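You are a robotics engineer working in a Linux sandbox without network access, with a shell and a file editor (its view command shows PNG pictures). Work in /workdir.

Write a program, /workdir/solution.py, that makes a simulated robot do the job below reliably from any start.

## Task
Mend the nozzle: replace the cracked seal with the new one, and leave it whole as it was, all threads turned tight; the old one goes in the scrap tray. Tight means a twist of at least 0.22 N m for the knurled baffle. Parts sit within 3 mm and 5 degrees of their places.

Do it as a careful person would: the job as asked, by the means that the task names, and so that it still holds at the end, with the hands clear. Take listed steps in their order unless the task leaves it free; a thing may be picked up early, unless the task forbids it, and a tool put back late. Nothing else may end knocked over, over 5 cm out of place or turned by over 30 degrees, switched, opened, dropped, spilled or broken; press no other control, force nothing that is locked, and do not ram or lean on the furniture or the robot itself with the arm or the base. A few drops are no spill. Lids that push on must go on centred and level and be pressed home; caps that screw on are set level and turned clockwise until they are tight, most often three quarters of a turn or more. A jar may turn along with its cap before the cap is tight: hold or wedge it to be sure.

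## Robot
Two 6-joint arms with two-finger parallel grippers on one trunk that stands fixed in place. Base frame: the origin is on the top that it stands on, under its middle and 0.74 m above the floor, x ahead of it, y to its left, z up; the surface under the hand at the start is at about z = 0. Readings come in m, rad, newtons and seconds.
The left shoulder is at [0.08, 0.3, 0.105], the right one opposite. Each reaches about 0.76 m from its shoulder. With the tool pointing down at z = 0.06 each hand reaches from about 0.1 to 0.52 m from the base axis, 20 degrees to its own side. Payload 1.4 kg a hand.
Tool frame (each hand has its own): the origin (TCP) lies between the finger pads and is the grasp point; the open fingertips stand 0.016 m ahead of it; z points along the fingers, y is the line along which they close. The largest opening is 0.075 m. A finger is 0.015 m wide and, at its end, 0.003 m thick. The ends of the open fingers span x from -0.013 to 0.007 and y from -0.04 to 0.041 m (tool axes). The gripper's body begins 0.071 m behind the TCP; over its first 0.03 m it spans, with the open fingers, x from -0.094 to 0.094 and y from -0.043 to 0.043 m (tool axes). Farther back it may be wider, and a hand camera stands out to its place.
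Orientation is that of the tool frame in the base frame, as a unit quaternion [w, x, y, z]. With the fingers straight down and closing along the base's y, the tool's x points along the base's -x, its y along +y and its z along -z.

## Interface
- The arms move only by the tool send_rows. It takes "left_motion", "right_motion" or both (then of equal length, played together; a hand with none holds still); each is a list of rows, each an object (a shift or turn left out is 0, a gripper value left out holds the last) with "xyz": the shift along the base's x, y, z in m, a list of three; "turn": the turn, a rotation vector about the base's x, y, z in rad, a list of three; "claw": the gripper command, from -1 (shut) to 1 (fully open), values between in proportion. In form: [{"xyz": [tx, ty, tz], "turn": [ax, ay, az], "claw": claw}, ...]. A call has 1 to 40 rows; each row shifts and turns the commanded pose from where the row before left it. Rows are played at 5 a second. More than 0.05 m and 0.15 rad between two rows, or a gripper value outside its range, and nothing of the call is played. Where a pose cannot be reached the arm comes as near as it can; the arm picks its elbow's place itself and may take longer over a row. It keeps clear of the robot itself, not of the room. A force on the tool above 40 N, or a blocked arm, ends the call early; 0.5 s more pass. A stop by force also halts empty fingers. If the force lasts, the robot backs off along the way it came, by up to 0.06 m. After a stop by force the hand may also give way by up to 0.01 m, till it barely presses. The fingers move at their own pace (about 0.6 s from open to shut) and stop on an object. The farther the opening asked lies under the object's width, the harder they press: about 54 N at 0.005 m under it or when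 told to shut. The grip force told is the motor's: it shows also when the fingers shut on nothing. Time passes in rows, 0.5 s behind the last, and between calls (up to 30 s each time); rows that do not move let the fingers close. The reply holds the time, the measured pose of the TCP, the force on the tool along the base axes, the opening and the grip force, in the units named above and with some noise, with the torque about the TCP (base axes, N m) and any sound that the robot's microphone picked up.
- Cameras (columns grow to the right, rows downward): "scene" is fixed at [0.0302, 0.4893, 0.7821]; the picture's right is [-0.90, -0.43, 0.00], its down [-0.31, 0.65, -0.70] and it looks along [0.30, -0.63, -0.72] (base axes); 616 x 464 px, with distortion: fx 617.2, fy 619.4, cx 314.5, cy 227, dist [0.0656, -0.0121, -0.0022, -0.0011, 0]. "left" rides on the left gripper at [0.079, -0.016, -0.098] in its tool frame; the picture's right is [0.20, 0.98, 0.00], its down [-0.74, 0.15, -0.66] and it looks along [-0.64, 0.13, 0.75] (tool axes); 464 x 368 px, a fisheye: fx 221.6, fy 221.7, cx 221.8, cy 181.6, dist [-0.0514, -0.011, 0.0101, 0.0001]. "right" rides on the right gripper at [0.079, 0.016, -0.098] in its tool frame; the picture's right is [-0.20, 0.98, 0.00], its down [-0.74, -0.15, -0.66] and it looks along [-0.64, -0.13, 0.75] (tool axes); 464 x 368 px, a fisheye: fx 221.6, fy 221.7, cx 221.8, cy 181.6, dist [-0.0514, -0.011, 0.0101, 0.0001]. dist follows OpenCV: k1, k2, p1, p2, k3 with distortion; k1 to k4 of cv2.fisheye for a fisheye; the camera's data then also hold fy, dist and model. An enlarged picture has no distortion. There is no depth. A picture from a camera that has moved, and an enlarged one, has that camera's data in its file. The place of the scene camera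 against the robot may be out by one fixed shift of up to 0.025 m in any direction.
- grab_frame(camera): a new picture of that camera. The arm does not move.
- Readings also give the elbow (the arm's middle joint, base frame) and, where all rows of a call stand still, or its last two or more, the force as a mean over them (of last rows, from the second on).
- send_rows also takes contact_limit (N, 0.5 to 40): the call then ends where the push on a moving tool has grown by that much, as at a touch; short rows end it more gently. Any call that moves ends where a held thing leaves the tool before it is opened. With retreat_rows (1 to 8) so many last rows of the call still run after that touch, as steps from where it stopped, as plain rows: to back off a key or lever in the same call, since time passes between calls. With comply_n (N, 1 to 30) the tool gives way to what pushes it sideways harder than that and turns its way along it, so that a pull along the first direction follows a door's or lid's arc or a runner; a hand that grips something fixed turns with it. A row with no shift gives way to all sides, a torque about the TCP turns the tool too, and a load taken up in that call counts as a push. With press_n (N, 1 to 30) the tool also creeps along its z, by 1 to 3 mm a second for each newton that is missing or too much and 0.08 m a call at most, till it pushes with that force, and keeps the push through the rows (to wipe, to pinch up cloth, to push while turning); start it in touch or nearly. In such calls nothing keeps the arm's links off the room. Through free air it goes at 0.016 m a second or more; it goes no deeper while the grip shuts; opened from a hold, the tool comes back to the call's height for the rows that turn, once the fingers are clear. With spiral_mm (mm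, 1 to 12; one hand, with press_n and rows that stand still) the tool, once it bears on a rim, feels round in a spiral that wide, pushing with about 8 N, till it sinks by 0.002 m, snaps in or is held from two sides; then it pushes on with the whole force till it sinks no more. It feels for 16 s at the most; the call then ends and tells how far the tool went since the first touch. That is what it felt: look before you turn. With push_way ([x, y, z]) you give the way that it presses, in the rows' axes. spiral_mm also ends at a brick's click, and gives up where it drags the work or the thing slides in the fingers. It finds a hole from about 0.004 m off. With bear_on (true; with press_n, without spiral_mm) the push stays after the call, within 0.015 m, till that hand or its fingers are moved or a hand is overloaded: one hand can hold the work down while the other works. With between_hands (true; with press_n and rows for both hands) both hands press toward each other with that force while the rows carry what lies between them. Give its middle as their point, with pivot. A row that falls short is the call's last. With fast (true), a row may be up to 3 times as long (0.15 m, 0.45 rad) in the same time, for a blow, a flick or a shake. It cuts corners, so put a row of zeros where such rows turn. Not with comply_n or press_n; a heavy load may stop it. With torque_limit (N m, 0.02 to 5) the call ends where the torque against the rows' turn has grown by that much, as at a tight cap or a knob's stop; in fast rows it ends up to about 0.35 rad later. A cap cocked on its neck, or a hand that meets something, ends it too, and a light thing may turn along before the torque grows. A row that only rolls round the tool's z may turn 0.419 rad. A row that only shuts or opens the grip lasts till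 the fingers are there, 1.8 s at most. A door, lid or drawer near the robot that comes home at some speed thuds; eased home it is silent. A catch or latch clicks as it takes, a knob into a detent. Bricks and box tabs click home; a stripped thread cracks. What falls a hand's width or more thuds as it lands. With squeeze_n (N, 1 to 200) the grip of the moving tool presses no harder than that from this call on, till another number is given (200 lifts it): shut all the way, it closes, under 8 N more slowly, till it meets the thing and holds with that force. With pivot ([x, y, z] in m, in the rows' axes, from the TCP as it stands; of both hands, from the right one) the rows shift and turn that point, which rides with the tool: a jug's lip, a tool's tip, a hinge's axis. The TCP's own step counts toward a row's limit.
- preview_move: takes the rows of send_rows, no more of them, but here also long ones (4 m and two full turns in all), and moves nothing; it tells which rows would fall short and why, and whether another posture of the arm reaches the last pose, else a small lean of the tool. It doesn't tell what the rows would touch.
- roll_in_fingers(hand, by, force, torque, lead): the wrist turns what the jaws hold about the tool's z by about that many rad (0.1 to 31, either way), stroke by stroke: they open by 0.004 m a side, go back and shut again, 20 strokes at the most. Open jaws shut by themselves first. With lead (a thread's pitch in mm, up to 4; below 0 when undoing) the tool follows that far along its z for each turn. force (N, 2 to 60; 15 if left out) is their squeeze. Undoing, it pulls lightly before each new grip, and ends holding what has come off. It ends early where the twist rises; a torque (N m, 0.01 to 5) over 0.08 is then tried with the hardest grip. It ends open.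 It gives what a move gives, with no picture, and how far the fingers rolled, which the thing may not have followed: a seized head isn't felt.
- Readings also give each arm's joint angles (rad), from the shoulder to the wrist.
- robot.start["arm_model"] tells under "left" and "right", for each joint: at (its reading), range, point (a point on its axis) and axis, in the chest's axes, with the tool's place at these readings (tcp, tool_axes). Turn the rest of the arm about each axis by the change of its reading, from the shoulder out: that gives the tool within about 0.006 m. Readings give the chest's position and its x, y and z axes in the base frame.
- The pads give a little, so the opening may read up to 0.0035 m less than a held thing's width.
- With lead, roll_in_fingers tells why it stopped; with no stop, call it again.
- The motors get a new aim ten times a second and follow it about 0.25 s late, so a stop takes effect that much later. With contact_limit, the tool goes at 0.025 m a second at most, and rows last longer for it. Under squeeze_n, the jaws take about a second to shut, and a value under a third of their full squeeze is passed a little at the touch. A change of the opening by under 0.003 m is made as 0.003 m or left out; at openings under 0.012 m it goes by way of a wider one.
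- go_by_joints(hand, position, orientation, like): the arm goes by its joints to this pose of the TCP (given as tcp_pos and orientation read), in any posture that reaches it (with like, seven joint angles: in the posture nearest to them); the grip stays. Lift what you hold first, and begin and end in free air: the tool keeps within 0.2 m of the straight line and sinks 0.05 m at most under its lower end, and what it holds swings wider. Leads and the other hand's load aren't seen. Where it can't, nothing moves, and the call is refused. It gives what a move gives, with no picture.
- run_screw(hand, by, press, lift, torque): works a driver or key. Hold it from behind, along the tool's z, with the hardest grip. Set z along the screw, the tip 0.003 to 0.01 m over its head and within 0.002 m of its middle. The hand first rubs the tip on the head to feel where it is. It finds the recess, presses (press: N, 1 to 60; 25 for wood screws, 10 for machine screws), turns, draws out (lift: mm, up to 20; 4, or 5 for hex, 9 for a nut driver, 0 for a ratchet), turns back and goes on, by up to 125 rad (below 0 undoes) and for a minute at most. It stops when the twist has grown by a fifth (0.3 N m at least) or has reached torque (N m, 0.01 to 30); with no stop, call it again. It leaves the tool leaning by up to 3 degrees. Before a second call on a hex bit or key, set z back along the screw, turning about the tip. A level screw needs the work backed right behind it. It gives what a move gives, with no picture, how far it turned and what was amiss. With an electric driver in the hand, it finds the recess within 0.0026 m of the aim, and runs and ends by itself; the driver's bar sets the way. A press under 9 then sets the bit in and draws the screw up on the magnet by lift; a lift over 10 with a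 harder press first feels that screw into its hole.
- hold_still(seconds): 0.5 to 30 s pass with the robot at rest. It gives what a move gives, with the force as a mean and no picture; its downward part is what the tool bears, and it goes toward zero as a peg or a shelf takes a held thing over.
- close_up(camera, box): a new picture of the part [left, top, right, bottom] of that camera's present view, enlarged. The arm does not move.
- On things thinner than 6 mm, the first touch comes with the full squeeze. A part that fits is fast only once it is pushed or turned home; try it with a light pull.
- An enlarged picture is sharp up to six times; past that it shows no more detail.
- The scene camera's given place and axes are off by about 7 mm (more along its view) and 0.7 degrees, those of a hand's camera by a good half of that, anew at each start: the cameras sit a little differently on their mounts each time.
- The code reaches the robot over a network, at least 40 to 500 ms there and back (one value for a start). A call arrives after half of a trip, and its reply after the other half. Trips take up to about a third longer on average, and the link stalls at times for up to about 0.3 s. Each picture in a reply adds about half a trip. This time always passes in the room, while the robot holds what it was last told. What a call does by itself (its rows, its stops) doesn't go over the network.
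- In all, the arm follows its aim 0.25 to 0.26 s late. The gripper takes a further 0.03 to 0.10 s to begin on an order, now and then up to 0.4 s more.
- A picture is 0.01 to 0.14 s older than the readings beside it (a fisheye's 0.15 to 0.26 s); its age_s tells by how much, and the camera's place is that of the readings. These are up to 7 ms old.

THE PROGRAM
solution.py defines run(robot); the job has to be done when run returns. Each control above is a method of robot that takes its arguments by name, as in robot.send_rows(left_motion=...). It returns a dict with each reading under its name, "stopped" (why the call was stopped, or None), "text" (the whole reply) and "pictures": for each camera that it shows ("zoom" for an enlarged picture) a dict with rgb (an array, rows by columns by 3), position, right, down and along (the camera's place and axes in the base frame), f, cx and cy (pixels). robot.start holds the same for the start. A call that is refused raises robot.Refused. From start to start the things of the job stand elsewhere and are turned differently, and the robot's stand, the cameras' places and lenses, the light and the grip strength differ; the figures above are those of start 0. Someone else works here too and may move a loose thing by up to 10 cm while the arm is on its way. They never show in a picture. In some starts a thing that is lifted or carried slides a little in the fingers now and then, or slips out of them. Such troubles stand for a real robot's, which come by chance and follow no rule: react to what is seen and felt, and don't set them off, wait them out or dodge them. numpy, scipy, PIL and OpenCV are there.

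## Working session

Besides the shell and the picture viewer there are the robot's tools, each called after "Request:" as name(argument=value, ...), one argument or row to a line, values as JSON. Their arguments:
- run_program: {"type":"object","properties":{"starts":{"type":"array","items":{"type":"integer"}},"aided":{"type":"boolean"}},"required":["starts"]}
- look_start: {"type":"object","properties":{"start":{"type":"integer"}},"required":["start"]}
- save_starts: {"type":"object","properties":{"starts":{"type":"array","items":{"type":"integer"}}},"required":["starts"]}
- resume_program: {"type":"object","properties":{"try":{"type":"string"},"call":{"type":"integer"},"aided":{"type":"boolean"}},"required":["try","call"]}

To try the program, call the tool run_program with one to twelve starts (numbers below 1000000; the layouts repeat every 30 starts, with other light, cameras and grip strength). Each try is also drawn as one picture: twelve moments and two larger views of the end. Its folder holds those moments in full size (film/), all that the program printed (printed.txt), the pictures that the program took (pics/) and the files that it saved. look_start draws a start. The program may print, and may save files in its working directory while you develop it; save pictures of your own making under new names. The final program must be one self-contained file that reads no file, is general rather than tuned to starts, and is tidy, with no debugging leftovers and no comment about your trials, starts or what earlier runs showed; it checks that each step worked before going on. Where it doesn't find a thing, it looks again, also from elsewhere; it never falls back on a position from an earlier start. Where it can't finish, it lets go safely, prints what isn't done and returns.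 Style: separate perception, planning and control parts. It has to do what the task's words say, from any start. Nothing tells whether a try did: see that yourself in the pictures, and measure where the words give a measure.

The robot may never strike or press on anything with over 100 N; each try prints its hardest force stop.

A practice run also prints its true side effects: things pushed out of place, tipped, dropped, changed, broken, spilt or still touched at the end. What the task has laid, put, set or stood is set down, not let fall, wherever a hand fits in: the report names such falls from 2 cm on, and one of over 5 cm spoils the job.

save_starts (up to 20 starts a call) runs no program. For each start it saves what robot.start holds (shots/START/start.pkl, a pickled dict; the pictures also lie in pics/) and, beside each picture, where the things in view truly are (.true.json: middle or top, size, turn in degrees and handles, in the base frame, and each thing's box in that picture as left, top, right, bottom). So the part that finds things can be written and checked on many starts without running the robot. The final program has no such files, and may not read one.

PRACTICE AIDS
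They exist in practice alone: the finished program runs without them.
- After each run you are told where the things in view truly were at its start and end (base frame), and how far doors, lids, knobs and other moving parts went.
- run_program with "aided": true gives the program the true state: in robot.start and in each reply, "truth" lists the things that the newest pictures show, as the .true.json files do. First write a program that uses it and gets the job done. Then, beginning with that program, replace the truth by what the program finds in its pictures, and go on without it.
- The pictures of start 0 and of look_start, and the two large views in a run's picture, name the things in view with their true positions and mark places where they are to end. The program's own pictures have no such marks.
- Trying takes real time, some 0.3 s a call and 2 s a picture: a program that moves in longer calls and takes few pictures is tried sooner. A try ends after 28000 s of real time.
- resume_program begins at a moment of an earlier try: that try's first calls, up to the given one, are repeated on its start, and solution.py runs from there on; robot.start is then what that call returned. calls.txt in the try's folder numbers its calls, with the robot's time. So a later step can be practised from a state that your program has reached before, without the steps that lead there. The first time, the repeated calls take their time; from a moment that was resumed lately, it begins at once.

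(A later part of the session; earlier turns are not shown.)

```bash
cd /workdir && cat src/a_geometry.py src/b_shapes.py src/c_fit.py
```

```text
"""Replace the cracked seal of a fog nozzle with the new one and put the nozzle together again."""
import heapq
import itertools

import cv2
import numpy as np
from scipy.spatial import ConvexHull
from scipy.spatial.transform import Rotation

# ======================================================================================
# Geometry: poses are 4 x 4 matrices, lengths are in metres and angles in radians
# ======================================================================================

MM = 0.001
DEG = np.pi / 180
X, Y, Z = np.eye(3)


def unit(v):
    return v / (np.linalg.norm(v, axis=-1, keepdims=True) + 1e-12)


def rot(vector):
    return cv2.Rodrigues(np.asarray(vector, float))[0]


def rotvec(R):
    return Rotation.from_matrix(R).as_rotvec()


def pose(R=np.eye(3), p=(0, 0, 0)):
    T = np.eye(4)
    T[:3, :3], T[:3, 3] = R, p
    return T


def shift(x=0.0, y=0.0, z=0.0):
    return pose(p=(x, y, z))


def upright(p, yaw=0.0):
    return pose(rot(Z * yaw), p)


def inv(T):
    return pose(T[:3, :3].T, -T[:3, :3].T @ T[:3, 3])


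def apply(T, points):
    return np.asarray(points) @ T[:3, :3].T + T[:3, 3]


def twist(x):
    return pose(rot(x[3:]), x[:3])


def untwist(T):
    return np.r_[T[:3, 3], rotvec(T[:3, :3])]


def gap_between(T, goal):
    """Shift and turn, in the outer frame's axes, that lead from one pose to another."""
    return np.r_[goal[:3, 3] - T[:3, 3], rotvec(goal[:3, :3] @ T[:3, :3].T)]


def blend(T, goal, share):
    d = gap_between(T, goal) * share
    return pose(rot(d[3:]) @ T[:3, :3], T[:3, 3] + d[:3])


def nearest_rotation(M):
    U, _, Vt = np.linalg.svd(M)
    return U @ Vt


def wrap(angle):
    return (angle + np.pi) % (2 * np.pi) - np.pi


def heading(v):
    return np.arctan2(v[1], v[0])


def tilt_of(T):
    return np.arccos(np.clip(T[2, 2], -1, 1))


def apart(a, b):
    """Distance between two points, seen from above."""
    return float(np.hypot(a[0] - b[0], a[1] - b[1]))


def jacobian(function, size, step=1e-5):
    base = function(np.zeros(size))
    return np.stack([(function(d * step) - base) / step for d in np.eye(size)], -1)


FINGERS_DOWN = pose(np.diag([-1.0, 1.0, -1.0]))


def hand_at(p, yaw, lean=0.0):
    """Tool pose with the fingers down and the camera looking along yaw; they lean that way too."""
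    return upright(p, yaw) @ pose(rot(-Y * lean)) @ FINGERS_DOWN


def polar(centre, radius, bearing, z=0.0):
    return np.array([centre[0] + radius * np.cos(bearing), centre[1] + radius * np.sin(bearing), z])


def lies_flat(place):
    return abs(place[2, 2]) > np.cos(6 * DEG)


def levelled(place):
    """The nearest pose that lies flat on its foot or on its top."""
    return upright(place[:3, 3], heading(place[:3, 0])) @ (FINGERS_DOWN if place[2, 2] < 0 else np.eye(4))


def yaw_of_hand(T):
    return heading(np.cross(T[:3, 1], Z))


def lean_on(held):
    """How far the hand leans from the axis of a part that has this pose in the tool frame."""
    return np.arctan2(-held[0, 2], -held[2, 2])


# ======================================================================================
# Perception, part 1: the shapes of things
# ======================================================================================

# How the colour on the inner side of an outline differs from that on its outer side.
ANY = (0, 0, 0)
DARK = (-0.577, -0.577, -0.577)
LIGHT = (0.577, 0.577, 0.577)
RED = (1, -0.8, -0.2)
ORANGE = (0.7, 0, -0.7)
GOLD = (0.4, 0.4, -0.8)
GREEN = (-0.9, 0.9, 0)


def edge_points(centre, tangent, radius, outward, cue, shown=True):
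    """Rows of: centre (3), tangent (3), rounding radius, outward way (3), colour cue (3), shown."""
    n = len(centre)
    tangent, outward, cue = (np.broadcast_to(v, (n, 3)) for v in (tangent, outward, cue))
    return np.c_[centre, tangent, np.full(n, radius), outward, cue, np.broadcast_to(shown, n)]


def edge(a, b, outward, cue, n, radius=0.0, shown=True):
    a, b = np.array(a, float), np.array(b, float)
    along = (np.arange(n)[:, None] + 0.5) / n
    return edge_points(a + along * (b - a), unit(b - a), radius, outward, cue, shown)


def slab_span(start, way, low, high):
    way = np.where(abs(way) < 1e-9, 1e-9, way)
    a, b = (np.asarray(low) - start) / way, (np.asarray(high) - start) / way
    return np.minimum(a, b), np.maximum(a, b)


def behind_box(eye, points, low, high):
    enter, leave = slab_span(eye, points - eye, low, high)
    return np.minimum(leave.min(1), 1) > np.maximum(enter.max(1), 0)


def behind_tube(eye, points, radius, bore, low, high):
    way = points - eye
    a, b, c = (way[:, :2] ** 2).sum(1) + 1e-15, way[:, :2] @ eye[:2], eye[:2] @ eye[:2]
    square = b * b - a * (c - radius ** 2)
    root = np.sqrt(np.maximum(square, 0))
    enter, leave = slab_span(eye[2], way[:, 2], low, high)
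    enter = np.maximum(np.maximum((-b - root) / a, enter), 0)
    leave = np.minimum(np.minimum((-b + root) / a, leave), 1)
    widest = np.maximum(*(a * t * t + 2 * b * t + c for t in (enter, leave)))
    return (square > 0) & (leave > enter) & (widest > bore ** 2)


class Lathe:
    """A round body. Its profile lists corners (radius in mm, height in mm, cue or None), from the
    bottom of the bore round the outside to the top of the bore. A corner with a colour cue is looked
    for where it bounds the body, one with the cue ANY also where it shows as a crease."""

    def __init__(self, profile, z=0.0, n=56):
        self.corners = np.array([c[:2] for c in profile], float) * MM + [0, z]
        self.cues = [c[2] for c in profile]
        self.n = n

    def outline(self, eye):
        corners, rows = self.corners, [np.zeros((0, 14))]
        side = unit(np.roll(corners, -1, 0) - corners)
        normal = np.c_[side[:, 1], -side[:, 0]]
        angle = heading(eye) + (np.arange(self.n) + 0.5) * 2 * np.pi / self.n
        radial = np.c_[np.cos(angle), np.sin(angle), 0 * angle]
        tangent = np.c_[-radial[:, 1], radial[:, 0], 0 * angle]
        for i, ((r, z), cue) in enumerate(zip(corners, self.cues)):
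            if cue is None:
                continue
            circle = radial * r + Z * z
            before, after = (radial * normal[k, 0] + Z * normal[k, 1] for k in (i - 1, i))
            facing_before, facing_after = (((eye - circle) * n).sum(1) for n in (before, after))
            outward = unit(before * abs(facing_after)[:, None] + after * abs(facing_before)[:, None])
            shown = np.maximum(facing_before, facing_after) > 0 if cue == ANY else facing_before * facing_after < 0
            rows.append(edge_points(circle, tangent, 0, outward, cue, shown))
            if i + 1 < len(corners) and self.cues[i + 1] and normal[i, 0] > 0.9:
                r1, z1 = corners[i + 1]
                cosine = (r - (eye[2] - z) * normal[i, 1] / normal[i, 0]) / np.hypot(*eye[:2])
                for sign in (-1, 1):
                    out = rot(Z * (heading(eye) + sign * np.arccos(np.clip(cosine, -1, 1))))[:, 0]
                    rows.append(edge(out * r + Z * z, out * r1 + Z * z1, out, cue,
                                     int((z1 - z) / 0.0026) + 1, shown=abs(cosine) < 1))
        return np.vstack(rows)

    def hides(self, eye, points, grow=-0.4 * MM):
        hidden = np.zeros(len(points), bool)
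        bore = min(self.corners[0, 0], self.corners[-1, 0])
        bottom, top = self.corners[:, 1].min() - grow, self.corners[:, 1].max() + grow
        for (r0, z0), (r1, z1) in zip(self.corners[:-1], self.corners[1:]):
            if z1 - z0 > 0.5 * MM:
                radius = (min(r0, r1) if grow < 0 else max(r0, r1)) + grow
                hidden |= behind_tube(eye, points, radius, bore - grow if bore else 0,
                                      max(z0 - max(grow, 0), bottom), min(z1 + max(grow, 0), top))
        return hidden


class Shape:
    """Round bodies and straight edges whose outline can be looked for, and boxes that hide some."""

    def __init__(self, lathes=(), edges=(), boxes=()):
        self.lathes, self.edges, self.boxes = list(lathes), list(edges), boxes

    def outline(self, eye):
        """Points, tangents, outward normals, cues and visibility."""
        rows = np.vstack([lathe.outline(eye) for lathe in self.lathes] + self.edges)
        normal = unit(np.cross(rows[:, 3:6], rows[:, :3] - eye))
        normal *= np.where((normal * rows[:, 7:10]).sum(1) < 0, -1, 1)[:, None]
        points = rows[:, :3] + rows[:, 6:7] * normal
        return points, rows[:, 3:6], normal, rows[:, 10:13], (rows[:, 13] > 0) & ~self.hides(eye, points)

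    def hides(self, eye, points, grow=-0.4 * MM):
        hidden = np.zeros(len(points), bool)
        for lathe in self.lathes:
            hidden |= lathe.hides(eye, points, grow)
        for low, high in self.boxes:
            hidden |= behind_box(eye, points, low, high)
        return hidden


# ======================================================================================
# Perception, part 2: fitting outlines to pictures
# ======================================================================================

class View:
    """A picture with its lens and pose. Points are given in the camera's frame (right, down, along)."""

    def __init__(self, picture):
        self.lens = picture
        self.rgb = picture["rgb"]
        self.height, self.width = self.rgb.shape[:2]
        axes = np.c_[picture["right"], picture["down"], picture["along"]]
        self.pose = pose(nearest_rotation(axes), picture["position"])
        self.smooth = cv2.GaussianBlur(self.rgb.astype(np.float32), (0, 0), 0.7)
        self.level = max(float(np.median(self.smooth)), 30.0)
        self.blocked = np.zeros(self.rgb.shape[:2], np.uint8)

    def pixels(self, points):
        x, y, z = np.moveaxis(np.asarray(points), -1, 0)
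        k = self.lens.get("dist")
        if self.lens.get("model") == "fisheye":
            r = np.hypot(x, y) + 1e-12
            t = np.minimum(np.arctan2(r, z), 1.5)
            t = t * (1 + k[0] * t ** 2 + k[1] * t ** 4 + k[2] * t ** 6 + k[3] * t ** 8)
            u, v = t * x / r, t * y / r
        else:
            u, v = (np.clip(w / np.maximum(z, 1e-3), -3, 3) for w in (x, y))
            if k is not None:
                r2 = np.minimum(u * u + v * v, 1.5)
                gain = 1 + k[0] * r2 + k[1] * r2 ** 2 + k[4] * r2 ** 3
                u, v = (u * gain + 2 * k[2] * u * v + k[3] * (r2 + 2 * u * u),
                        v * gain + k[2] * (r2 + 2 * v * v) + 2 * k[3] * u * v)
        f = self.lens["f"]
        return np.stack([self.lens["cx"] + f * u, self.lens["cy"] + self.lens.get("fy", f) * v], -1)

    def shows(self, uv):
        u, v = np.moveaxis(uv, -1, 0)
        inside = (u > 3) & (v > 3) & (u < self.width - 4) & (v < self.height - 4)
        return inside & (self.blocked[np.where(inside, v, 0).astype(int), np.where(inside, u, 0).astype(int)] == 0)

    def colours(self, uv):
        flat = uv.astype(np.float32).reshape(len(uv), -1, 2)
        found = cv2.remap(self.smooth, flat[..., 0], flat[..., 1], cv2.INTER_LINEAR, borderMode=cv2.BORDER_REPLICATE)
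        return found.reshape(*uv.shape[:-1], 3)

    def block(self, points):
        """Leave out of account what lies within this outline, given in the base frame."""
        points = apply(inv(self.pose), points)
        corners = [self.pixels(np.linspace(a, b, 6)) for a, b in zip(points, np.roll(points, -1, 0))]
        polygon = [np.vstack(corners).round().astype(np.int32)]
        cv2.fillPoly(self.blocked, polygon, 1)
        cv2.polylines(self.blocked, polygon, True, 1, 7)


def project_outline(view, T, points, tangent, normal):
    uv = view.pixels(apply(T, points))
    along = unit(view.pixels(apply(T, points + tangent * 1e-4)) - uv)
    across = np.c_[along[:, 1], -along[:, 0]]
    across *= np.sign(((view.pixels(apply(T, points + normal * 1e-4)) - uv) * across).sum(1))[:, None]
    return uv, along, across


def contrast(view, inner, outer, cue):
    """How well the step between two colours suits the cue."""
    step = (inner - outer) / ((inner + outer).mean(-1, keepdims=True) / 4 + view.level / 2)
    return np.where(cue.any(-1), (step * cue).sum(-1), np.linalg.norm(step, axis=-1))


def trace_edges(view, uv, along, across, cue, reach):
    """For each point, the distance (pixels) to the likeliest edge across it, and that edge's weight."""
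    steps = np.arange(-reach - 1.5, reach + 1.51, 0.5)
    grid = (uv[:, None, None] + across[:, None, None] * steps[:, None, None]
            + along[:, None, None] * np.array([-1.5, 0, 1.5])[:, None])
    colour = view.colours(grid).mean(2)
    strength, steps = contrast(view, colour[:, :-4], colour[:, 4:], cue[:, None]), steps[2:-2]
    left, mid, right = strength[:, :-2], strength[:, 1:-1], strength[:, 2:]
    peak = (mid >= left) & (mid > right) & (mid > 0.05)
    merit = peak * np.sqrt(np.clip(mid, 0, 0.6)) * np.exp(-0.5 * (steps[1:-1] / reach) ** 2)
    best = np.arange(len(uv)), merit.argmax(1)
    found = merit[best] > 0
    bend = np.minimum(left[best] - 2 * mid[best] + right[best], -1e-9)
    offset = steps[1:-1][best[1]] + 0.25 * (left[best] - right[best]) / bend
    return np.where(found, offset, 0), np.where(found, np.minimum(mid[best] / 0.2, 1), 0)


class Fit:
    """The place of a shape that suits both the picture and what was expected.

    spread is the covariance, or the standard deviations, of the expected place in the shape's frame.
    Edges are looked for within reach of where they lie at the start. cover lists other shapes, with
    their places, that may hide this one."""

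    def __init__(self, view, shape, expected, spread, reach=3 * MM, start=None, cover=()):
        prior = np.linalg.inv(spread) if np.ndim(spread) == 2 else np.diag(np.array(spread) ** -2.0)
        place = expected if start is None else start
        widest = reach * view.lens["f"] / np.linalg.norm(place[:3, 3] - view.pose[:3, 3])
        for band in [*np.geomspace(max(widest, 3), 2, 3 + int(np.log2(max(widest, 3) / 3))).round(), 2]:
            T = inv(view.pose) @ place
            points, tangent, normal, cue, shown = shape.outline(inv(T)[:3, 3])
            for other, at in cover:
                shown &= ~other.hides((inv(at) @ view.pose)[:3, 3], apply(inv(at) @ place, points), 1.5 * MM)
            uv, along, across = project_outline(view, T, points, tangent, normal)
            shown &= view.shows(uv)
            offset, weight = trace_edges(view, uv, along, across, cue, band)
            weight = weight * shown
            J = jacobian(lambda d: (view.pixels(apply(T @ twist(d), points)) * across).sum(1), 6)
            away, step = untwist(inv(expected) @ place), np.zeros(6)
            for cut in band * np.array([1.2, 0.8, 0.6, 0.6]):
                w = weight * np.clip(1 - ((offset - J @ step) / cut) ** 2, 0, 1) ** 2 / max(1, band / 3) ** 2
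                self.information = J.T @ (J * w[:, None])
                step = np.linalg.solve(self.information + prior, J.T @ (w * offset) - prior @ away)
            place = place @ twist(step)
        self.place, self.in_camera, self.shown, self.uv = place, inv(view.pose) @ place, shown, uv
        self.support = weight * (abs(offset - J @ step) < 1)
        self.score = self.support.sum() / max(shown.sum(), 30)
        self.evidence = 2 * self.support.sum() - shown.sum()


def spread_of(across, height, tilt, turn=1e-3):
    return np.array([across, across, height, tilt, tilt, turn])


def best_of(fits, enough=1.0):
    """The best of these fits; they are only worked out until one is good enough."""
    best = None
    for fit in fits:
        if best is None or fit.score > best.score:
            best = fit
        if best.score > enough:
            break
    return best


def fit_around(view, shape, expected, spread, step, rings=1, enough=0.75, cover=()):
    """The best fit from a grid of starts round the expected place."""
    grid = sorted(itertools.product(range(-rings, rings + 1), repeat=2), key=lambda cell: np.hypot(*cell))
    starts = (expected @ shift(i * step, j * step) for i, j in grid)
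    return best_of((Fit(view, shape, expected, spread, 0.8 * step, start, cover) for start in starts), enough)


def likely_shifts(view, shape, place, span, count):
    """Shifts of a place, up to span sideways and half of that in height, at which the picture best bears
    out the outline."""
    points, _, normal, cue, shown = shape.outline((inv(place) @ view.pose)[:3, 3])
    used, levels = np.flatnonzero(shown)[::3], round(span / 0.012)
    shifts = np.mgrid[-span:span:MM, -span:span:MM, -levels:levels + 1].reshape(3, -1).T * [1, 1, 0.006]
    inner, outer = (view.pixels(apply(inv(view.pose), apply(place, points + side * normal)[used] + shifts[:, None]))
                    for side in (-0.75 * MM, 0.75 * MM))
    merit = np.clip(contrast(view, view.colours(inner), view.colours(outer), cue[used]), 0, 0.25)
    merit = (merit * view.shows(outer)).sum(1)
    for _ in range(count):
        best = shifts[merit.argmax()]
        merit[np.linalg.norm(shifts - best, axis=1) < 3 * MM] = 0
        yield shift(*best) @ place
```

```bash
cd /workdir && cat src/d_search.py src/e_things.py src/f_reach.py
```

```text
# ======================================================================================
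# Perception, part 3: where on the table something might be
# ======================================================================================

CELL = 0.003
TABLE = np.mgrid[-0.12:0.72:CELL, -0.72:0.45:CELL, 0:1][..., 0].transpose(1, 2, 0)


def balanced(view):
    """Hue, saturation and value, with the picture's greys made neutral."""
    colours = view.smooth[::3, ::3].reshape(-1, 3)
    greys = colours[(colours.min(1) > 15) & (colours.min(1) > 0.6 * colours.max(1))]
    grey = np.median(greys, 0) if len(greys) else np.full(3, view.level, np.float32)
    return np.moveaxis(cv2.cvtColor(view.smooth / grey, cv2.COLOR_RGB2HSV), -1, 0)


def tinted(hue, width, saturation):
    def likeness(view):
        h, s, v = balanced(view)
        return np.exp(-(((h - hue + 180) % 360 - 180) / width) ** 2) * np.clip(4 * s / saturation - 2, 0, 1) * (v > 0.15)
    return likeness


def black(view):
    _, s, v = balanced(view)
    return np.clip((0.65 - v) / 0.2, 0, 1) * (s < 0.35)


def rough(view):
    """High where there are edges, low on the bare table."""
    grey = np.log(cv2.GaussianBlur(view.smooth.max(-1), (0, 0), 0.8) + view.level / 4)
    slope = np.hypot(cv2.Sobel(grey, -1, 1, 0), cv2.Sobel(grey, -1, 0, 1)) / 8
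    return np.clip((slope - 0.015) / 0.03, 0, 1)


def from_above(view, picture, height):
    """A picture's values on the TABLE grid lifted to this height, and where they are known."""
    points = apply(inv(view.pose), TABLE + Z * height)
    uv = view.pixels(points).astype(np.float32)
    seen = view.shows(uv) & (points[..., 2] > 0.55 * np.linalg.norm(points, axis=-1))
    return cv2.remap(picture.astype(np.float32), uv[..., 0], uv[..., 1], cv2.INTER_LINEAR) * seen, seen


def disc_mean(values, inner, outer):
    reach = int(outer / CELL) + 1
    distance = np.hypot(*np.mgrid[-reach:reach + 1, -reach:reach + 1]) * CELL
    kernel = ((distance >= inner) & (distance <= outer)).astype(np.float32)
    return cv2.filter2D(values, -1, kernel / kernel.sum())


def likely_places(view, thing, weight, count=3):
    """Middles of patches that have the size and looks of a thing, the likeliest first."""
    radius = thing.radius
    values, _ = from_above(view, thing.likeness(view), thing.level)
    merit = disc_mean(values, 0, radius) - disc_mean(values, radius + 0.008, radius + 0.025)
    merit = np.where(merit > 0.12, merit, 0) * weight
    places = []
    while len(places) < count and merit.max() > 0:
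        places.append(TABLE[np.unravel_index(merit.argmax(), merit.shape)])
        merit[np.linalg.norm(TABLE - places[-1], axis=-1) < 1.5 * radius] = 0
    return places


def paper(view):
    return np.clip((balanced(view)[2] - 1.1) / 0.2, 0, 1)


def find_board(views, width, lean, near):
    """The middle of the foot of a white board that leans away from the robot not far from this point
    (x points away), and how plainly its foot and sides show. A grid of places is tried, then a finer one."""
    foot, side = np.linspace(-0.45, 0.45, 14) * width, np.linspace(0.03, 0.22, 6)
    rim = np.array([(0, y, 0, 0, 0, 1) for y in foot] + [(0, s * width / 2, z, 0, -s, 0) for s in (-1, 1) for z in side])
    pictures = [paper(view) for view in views]
    best, span, swing = upright(near), 0.36, 75 * DEG
    for step in (0.015, 0.003):
        cells = best[:3, 3] + np.mgrid[-span:span:step, -span:span:step, 0:1].reshape(3, -1).T * [1, 1, 0]
        found = []
        for yaw in heading(best[:3, 0]) + np.arange(-swing, swing, step / 0.2):
            merit, board = 0, pose(rot(Z * yaw) @ rot(Y * lean))
            pairs = np.stack([apply(board, rim[:, :3] + way * step * rim[:, 3:]) for way in (1, -1)], 1)
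            for view, picture in zip(views, pictures):
                uv = view.pixels(apply(inv(view.pose), cells[:, None, None] + pairs))
                seen = view.shows(uv).all(-1)
                u, v = np.moveaxis((uv * seen[..., None, None]).round().astype(int), -1, 0)
                merit = merit + picture[v, u].sum(1) @ [1, -1]
            found.append((merit.max(), upright(cells[merit.argmax()], yaw)))
        strength, best = max(found, key=lambda entry: entry[0])
        span, swing = 1.5 * step, 1.5 * step / 0.2
    return best, strength / len(rim)


# ======================================================================================
# Perception, part 4: the things of the job
# ======================================================================================

class Thing:
    """Something that is looked for: at first by a patch of its looks, with this radius and at this
    level over the table, then by its outline."""

    def __init__(self, name, shape, likeness, radius, height, level):
        self.name, self.shape, self.likeness = name, shape, likeness
        self.radius, self.height, self.level = radius, height, level

    def middle(self, place):
        return apply(place, Z * self.height / 2)


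class Part(Thing):
    """One round part of the stack. Its frame has its origin in the middle of its foot. seat is the
    foot's height in the nozzle, squeeze the force that it is gripped with, and thread the last bit
    of the way to its seat, which it goes by being screwed. It is gripped at its waist."""

    def __init__(self, name, likeness, seat, squeeze, profile, thread=0.0):
        self.corners = np.array([c[:2] for c in profile]) * MM
        radius, height = self.corners.max(0)
        super().__init__(name, Shape([Lathe(profile)]), likeness, radius, height, 0.6 * height)
        self.seat, self.squeeze, self.profile, self.thread = seat, squeeze, profile, thread
        self.waist = self.corners[self.corners[:, 0] == radius, 1].mean()
        self.opening = min(2 * radius + 0.018, FULL_OPENING)

    def lowest(self, place):
        return place[2, 3] + (self.corners @ [-np.sin(tilt_of(place)), place[2, 2]]).min()

    def resting(self, turned, spot):
        """The part's pose when it is turned so and has its middle over a spot that it rests on."""
        place = pose(turned[:3, :3], spot) @ shift(z=-self.height / 2)
        return shift(z=spot[2] - self.lowest(place)) @ place

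    def turned_over(self, place):
        return place @ shift(z=self.height) @ FINGERS_DOWN


def seal_profile(cue):
    return [(15.65, 1, cue), (22.5, 0, cue), (22.5, 10, cue), (21.5, 11, cue), (15.65, 11, ANY)]


FULL_OPENING = 0.075
STEM_TOP, STUD_TOP, PITCH = 0.104, 0.118, 1.25 * MM
TRAY_SIZE, TRAY_FLOOR, TRAY_TAPER = np.array([0.13, 0.10, 0.03]), 0.004, 0.0035
LEAFLET_WIDTH, LEAFLET_LENGTH, LEAFLET_LEAN = 0.42, 0.3, 26 * DEG

OLD_SEAL = Part("cracked seal", tinted(29, 6, 0.4), 0.036, 12, seal_profile(ANY))
NEW_SEAL = Part("new seal", tinted(140, 20, 0.55), 0.036, 12, seal_profile(GREEN))
FLOW_RING = Part("flow ring", black, 0.047, 20, [
    (15.7, 1, DARK), (26, 0, DARK), (26, 12, DARK), (23, 15, DARK), (15.7, 15, ANY)])
SLEEVE = Part("pattern sleeve", tinted(17, 8, 0.7), 0.062, 20, [
    (15.7, 0.8, ANY), (22, 0, ANY), (22, 9.8, None), (24.8, 9.8, ORANGE), (28.7, 13.8, ORANGE),
    (28.7, 29.9, ORANGE), (26.7, 32, ORANGE), (15.7, 32, ANY)])
TOOTHED_RING = Part("toothed ring", rough, 0.094, 20, [
    (15.7, 1, ANY), (24, 0, ANY), (24, 8, None), (19.2, 8, None), (19.2, 12, ANY), (15.7, 12, ANY)])
BAFFLE = Part("knurled baffle", tinted(39, 7, 0.65), 0.106, 30, [
    (0, 1, None), (4, 1, None), (5, 0, ANY), (18.5, 0.3, GOLD), (18.5, 13.8, ANY), (16.5, 16, ANY),
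    (0, 16, None)], thread=0.005)
WORN_STACK = [OLD_SEAL, FLOW_RING, SLEEVE, TOOTHED_RING, BAFFLE]
MENDED_STACK = [NEW_SEAL, FLOW_RING, SLEEVE, TOOTHED_RING, BAFFLE]

BODY = [(0, 4, None), (27.4, 4, None), (27.4, 12.5, None), (24, 12.5, None), (24, 36, None), (0, 36, None)]
STEM = [(0, 36, None), (15, 36, ANY), (15, 102, ANY), (13, 104, ANY), (3.9, 104, None), (3.9, 118, None),
        (0, 118, None)]


def nozzle_shape(stack):
    """The bolted plate, red bail, body and stem with these parts on it; x runs along the black grip."""
    edges = []
    for s in (-1, 1):
        edges += [edge((-0.068, s * 0.048, 0.002), (0.068, s * 0.048, 0.002), s * Y, DARK, 36, 0.002),
                  edge((s * 0.068, -0.048, 0.002), (s * 0.068, 0.048, 0.002), s * X, DARK, 26, 0.002),
                  edge((-0.06, -0.025, 0.0162), (-0.06, 0.025, 0.0162), s * X, RED, 14, 0.0047)]
        edges += [edge((-0.05, s * 0.033, 0.0176), (-0.01, s * 0.033, 0.023), q * Y, RED, 12, 0.0047)
                  for q in (-1, 1)]
    lathes = [Lathe(part.profile, part.seat) for part in stack] + [Lathe(BODY), Lathe(STEM)]
    return Shape(lathes, edges, [((0.02, -0.012, 0.008), (0.113, 0.012, 0.033))])


def tray_shape():
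    """The outer edges of the tray's rim and of its narrower foot."""
    edges = []
    for s, (z, inset) in itertools.product((-1, 1), ((0.0, TRAY_TAPER), (TRAY_SIZE[2], 0.0))):
        x, y = TRAY_SIZE[:2] / 2 - inset
        edges += [edge((0.012 - x, s * y, z), (x - 0.012, s * y, z), s * Y, RED, 24),
                  edge((s * x, 0.012 - y, z), (s * x, y - 0.012, z), s * X, RED, 18)]
    x, y = TRAY_SIZE[:2] / 2 - TRAY_TAPER - 0.5 * MM
    return Shape(edges=edges, boxes=[((-x, -y, 0.0), (x, y, TRAY_SIZE[2] - MM))])


NOZZLE = Thing("nozzle", nozzle_shape(WORN_STACK), SLEEVE.likeness, SLEEVE.radius, 0.122, 0.083)
TRAY = Thing("scrap tray", tray_shape(), tinted(-2, 10, 0.65), 0.07, TRAY_SIZE[2], 0.015)

# A finger's outline: (x, distance from its pad, z) in the tool frame.
FINGER = np.array([(-40, 1.45, -23.4), (-6.3, -0.14, 14.6), (6.5, 0.06, 16), (6.5, 2.9, 16),
                   (6.8, 7.6, -11.6), (7, 15, -30)]) * MM
FINGER_ROOT = np.array([(7, 36, -57), (-5, 0, -58), (-50, 0, -45)]) * MM


def beside(points, opening, side):
    return (points + Y * opening / 2) * [1, side, 1]


def fingers_shape(opening):
    edges = []
    for s in (-1, 1):
        root, heel, tip, nail, knee, back = beside(FINGER, opening, s)
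        edges += [edge(root, heel, -s * Y, DARK, 16), edge(heel, tip, -s * Y, DARK, 7)[:-1],
                  edge(tip, nail, X + Z, DARK, 5)[1:-1], edge(nail, knee, s * Y, DARK, 14),
                  edge(knee, back, s * Y, DARK, 10)]
    return Shape(edges=edges)


def attitudes(*tilts):
    return [pose(rot(Z * yaw) @ rot(Y * tilt * DEG))
            for tilt in tilts for yaw in np.arange(8 if tilt % 180 else 1) * np.pi / 4]


def fit_part(view, part, guess, span, cover=()):
    """The best fit of a part that lies much as guessed, but up to span away."""
    spread = spread_of(span, 0.003, 0.6 * DEG) if lies_flat(guess) else spread_of(0.008, 0.008, 10 * DEG)
    starts = likely_shifts(view, part.shape, guess, span, 5 if lies_flat(guess) else 2)
    return best_of((Fit(view, part.shape, guess, spread, 2 * MM, start, cover) for start in starts), 0.8)


def teeth_agree(view, place):
    """Whether the face of the toothed ring that the camera sees is rippled or plain, as this place has it."""
    from_top = (inv(place) @ view.pose)[2, 3] > 0
    circle = [polar((0, 0), 0.0215, turn, 0.011 * from_top) for turn in np.arange(0, 360, 2) * DEG]
    grey = view.colours(view.pixels(apply(inv(view.pose) @ place, circle)))[:, 1]
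    return from_top == (np.linalg.norm(np.fft.rfft(grey)[14:60]) > 0.015 * grey.sum())


def fit_any_way_up(view, part, guesses, span, cover):
    """The best fit of a part from guesses at how it lies. Lying flat and on its foot is thought likelier."""
    def merit(fit):
        return fit.evidence + 12 * lies_flat(fit.place) + 3 * fit.place[2, 2]

    fits = []
    for guess in guesses:
        fits.append(fit_part(view, part, guess, span if lies_flat(guess) else 0.7 * span, cover))
        best = max(fits, key=merit)
        if len(fits) > 1 and best.score > 0.7 and lies_flat(best.place):
            break
    twins = best, fit_part(view, part, part.turned_over(best.place), 4 * MM, cover)
    return max(twins, key=lambda fit: merit(fit) + 60 * (part is TOOTHED_RING and teeth_agree(view, fit.place)))


def corners(place, x, y, low, high):
    return apply(place, list(itertools.product((-x, x), (-y, y), (low, high))))


# ======================================================================================
# Planning, part 1: the arm's kinematics and reach
# ======================================================================================

TRAVEL_HEIGHT = 0.163
SWING_RADIUS = 0.26
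FINGERTIPS = shift(z=0.016)


class Trouble(Exception):
    """A step did not work."""


class Chain:
    """The arm's kinematics, from the model in the first readings."""

    def __init__(self, start, side):
        model = start["arm_model"][side]
        chest = pose(np.array(start["chest axes"]).T, start["chest position"])
        self.used = [i for i, axis in enumerate(model["axis"]) if any(axis)]
        self.home = np.array(model["at"])[self.used]
        self.range = np.array(model["range"])[self.used]
        self.points = apply(chest, np.array(model["point"])[self.used])
        self.axes = unit(np.array(model["axis"])[self.used]) @ chest[:3, :3].T
        self.tool = chest @ pose(nearest_rotation(np.array(model["tool_axes"]).T), model["tcp"])
        self.base = self.points[0]

    def forward(self, q):
        """The tool's pose, and each joint's point and axis."""
        T, points, axes = np.eye(4), [], []
        for point, axis, angle in zip(self.points, self.axes, q - self.home):
            points.append(apply(T, point))
            axes.append(T[:3, :3] @ axis)
            R = rot(axis * angle)
            T = T @ pose(R, point - R @ point)
        return T @ self.tool, np.array(points), np.array(axes)

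    def tool_at(self, q):
        return self.forward(q)[0]

    def inverse(self, goal):
        """Joint angles for a pose (joint ranges aside), or None if the arm is too short."""
        q = self.home.copy()
        swing = wrap(heading(goal[:3, 3] - self.base) - heading(self.tool[:3, 3] - self.base))
        roll = wrap(yaw_of_hand(goal) - yaw_of_hand(self.tool) - swing)
        q[0] += swing * np.sign(self.axes[0, 2])
        q[-1] += roll * np.sign(self.axes[-1, 2])
        for _ in range(40):
            T, points, axes = self.forward(q)
            error = gap_between(T, goal)
            if np.abs(error).max() < 2e-5:
                return q
            J = np.c_[np.cross(axes, T[:3, 3] - points), axes].T
            step = np.linalg.solve(J.T @ J + 1e-5 * np.eye(6), J.T @ error)
            q += step / max(1, np.abs(step).max() / 0.4)
        return None


class Calibration:
    """What the readings leave out, fitted to pictures: the joints' offsets, the camera's seat on the
    hand and the nozzle's place. The TCP's first reading sets the origin; slack counts as noise."""

    OFFSET, MOUNT, NOZZLE = slice(0, 6), slice(6, 12), slice(12, 16)
    SPREAD = np.r_[np.array([0.4, 0.7, 0.6, 2.5, 1.5, 2]) * DEG, [5 * MM] * 3, [0.35 * DEG] * 3, 0.03, 0.03, 1 * MM, 0.2]
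    SLACK = 0.2 * DEG

    def __init__(self, chain, first_q, mount):
        self.chain, self.first_q, self.given_mount, self.first_nozzle = chain, first_q, mount, np.eye(4)
        self.state, self.covariance, self.sightings = np.zeros(16), np.diag(self.SPREAD ** 2), []

    def origin(self, offset):
        return shift(*(self.chain.tool_at(self.first_q) - self.chain.tool_at(self.first_q + offset))[:3, 3])

    def tool(self, read, q, state=None):
        """The true pose of the tool at these readings."""
        offset = (self.state if state is None else state)[self.OFFSET]
        return self.origin(offset) @ self.chain.tool_at(q + offset) @ inv(self.chain.tool_at(q)) @ read

    def joints_for(self, goal):
        """The joint readings at which the tool truly has this pose, or None."""
        offset = self.state[self.OFFSET]
        q = self.chain.inverse(inv(self.origin(offset)) @ goal)
        return None if q is None else q - offset

    def mount(self, state=None):
        return twist((self.state if state is None else state)[self.MOUNT]) @ self.given_mount

    def nozzle(self, state=None):
        x, y, z, yaw = (self.state if state is None else state)[self.NOZZLE]
        return shift(x, y, z) @ self.first_nozzle @ pose(rot(Z * yaw))

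    def fingers_seen(self, state, slack):
        return inv(self.mount(state))

    def nozzle_seen(self, read, q):
        """Where the nozzle lies in the camera's frame at these readings, by state and slack."""
        def predict(state, slack):
            loose = self.chain.tool_at(q + slack) @ inv(self.chain.tool_at(q))
            return inv(self.tool(loose @ read, q + slack, state) @ self.mount(state)) @ self.nozzle(state)
        return predict

    def linearise(self, predict, about):
        """How a predicted pose changes with the state, and its covariance from slack."""
        J = jacobian(lambda d: untwist(inv(about) @ predict(self.state + d[6:], d[:6])), 22)
        return J[:, 6:], J[:, :6] @ J[:, :6].T * self.SLACK ** 2

    def expect(self, predict):
        """A predicted pose and its covariance."""
        T = predict(self.state, 0)
        J, slack = self.linearise(predict, T)
        return T, J @ self.covariance @ J.T + slack + np.diag([MM] * 3 + [0.2 * DEG] * 3) ** 2

    def learn(self, predict, fit):
        self.sightings.append((predict, fit))
        for _ in range(3):
            A, b = np.diag(self.SPREAD ** -2), -self.state / self.SPREAD ** 2
            for function, seen in self.sightings:
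                J, slack = self.linearise(function, seen.in_camera)
                weight = seen.information @ np.linalg.inv(np.eye(6) + slack @ seen.information)
                A += J.T @ weight @ J
                b -= J.T @ weight @ untwist(inv(seen.in_camera) @ function(self.state, 0))
            self.covariance = np.linalg.inv(A)
            self.state = self.state + self.covariance @ b


class Reach:
    """Which true poses the hand can take, and its way between them."""

    def __init__(self, calibration):
        self.calibration, self.chain, self.base = calibration, calibration.chain, calibration.chain.base

    def bearing(self, T):
        return heading(T[:3, 3] - self.base)

    def distance(self, T):
        return apart(T[:3, 3], self.base)

    def allows(self, goal):
        """Whether the joints reach a pose with some play left; a leaning hand needs more, since it sags."""
        q, play = self.calibration.joints_for(goal), 0.02 + 0.12 * np.hypot(*goal[:2, 2])
        return q is not None and np.all((q > self.chain.range[:, 0] + play) & (q < self.chain.range[:, 1] - play))

    def leaned(self, goal):
        """This pose, leaned outward or straightened about the fingertips as far as it takes to get there."""
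        tips = goal @ FINGERTIPS
        across, slant = rot(Z * self.bearing(goal)) @ -Y, np.cross(Z, tips[:3, 2])
        changes = itertools.product(np.r_[0:12:1.5, 12:60:3] * DEG, np.arange(0, np.linalg.norm(slant) + 1e-9, 0.12))
        for lean, straighten in sorted(changes, key=sum):
            leaned = pose(rot(across * lean) @ rot(unit(slant) * straighten) @ tips[:3, :3], tips[:3, 3]) @ inv(FINGERTIPS)
            if self.allows(leaned):
                return leaned
        raise Trouble("a place is out of the arm's reach")

    def raised(self, T):
        return self.leaned(shift(z=max(TRAVEL_HEIGHT - T[2, 3], 0)) @ T)

    def drawn_in(self, T):
        if self.distance(T) < SWING_RADIUS:
            return T
        return self.leaned(hand_at(polar(self.base, SWING_RADIUS, self.bearing(T), T[2, 3]), yaw_of_hand(T)))

    def route(self, start, goal, direct=False):
        """Poses that lead up, across above all that stands on the table, and down to the goal.
        For a wide swing the hand is drawn in, to keep it off what stands tall farther out."""
        up, over = self.raised(start), self.raised(goal)
        far = abs(self.bearing(start) - self.bearing(goal)) > (1.0 if direct else 0.35)
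        keys = [up, self.drawn_in(up), self.drawn_in(over), over] if far else [up, over]
        joints, path = [self.calibration.joints_for(key) for key in keys], [up]
        for first, last in zip(joints, joints[1:]):
            for q in np.linspace(first, last, int(np.ceil(np.abs(last - first).max() / 0.09)) + 1)[1:]:
                path.append(self.calibration.tool(self.chain.tool_at(q), q))
        return path + [goal]
```

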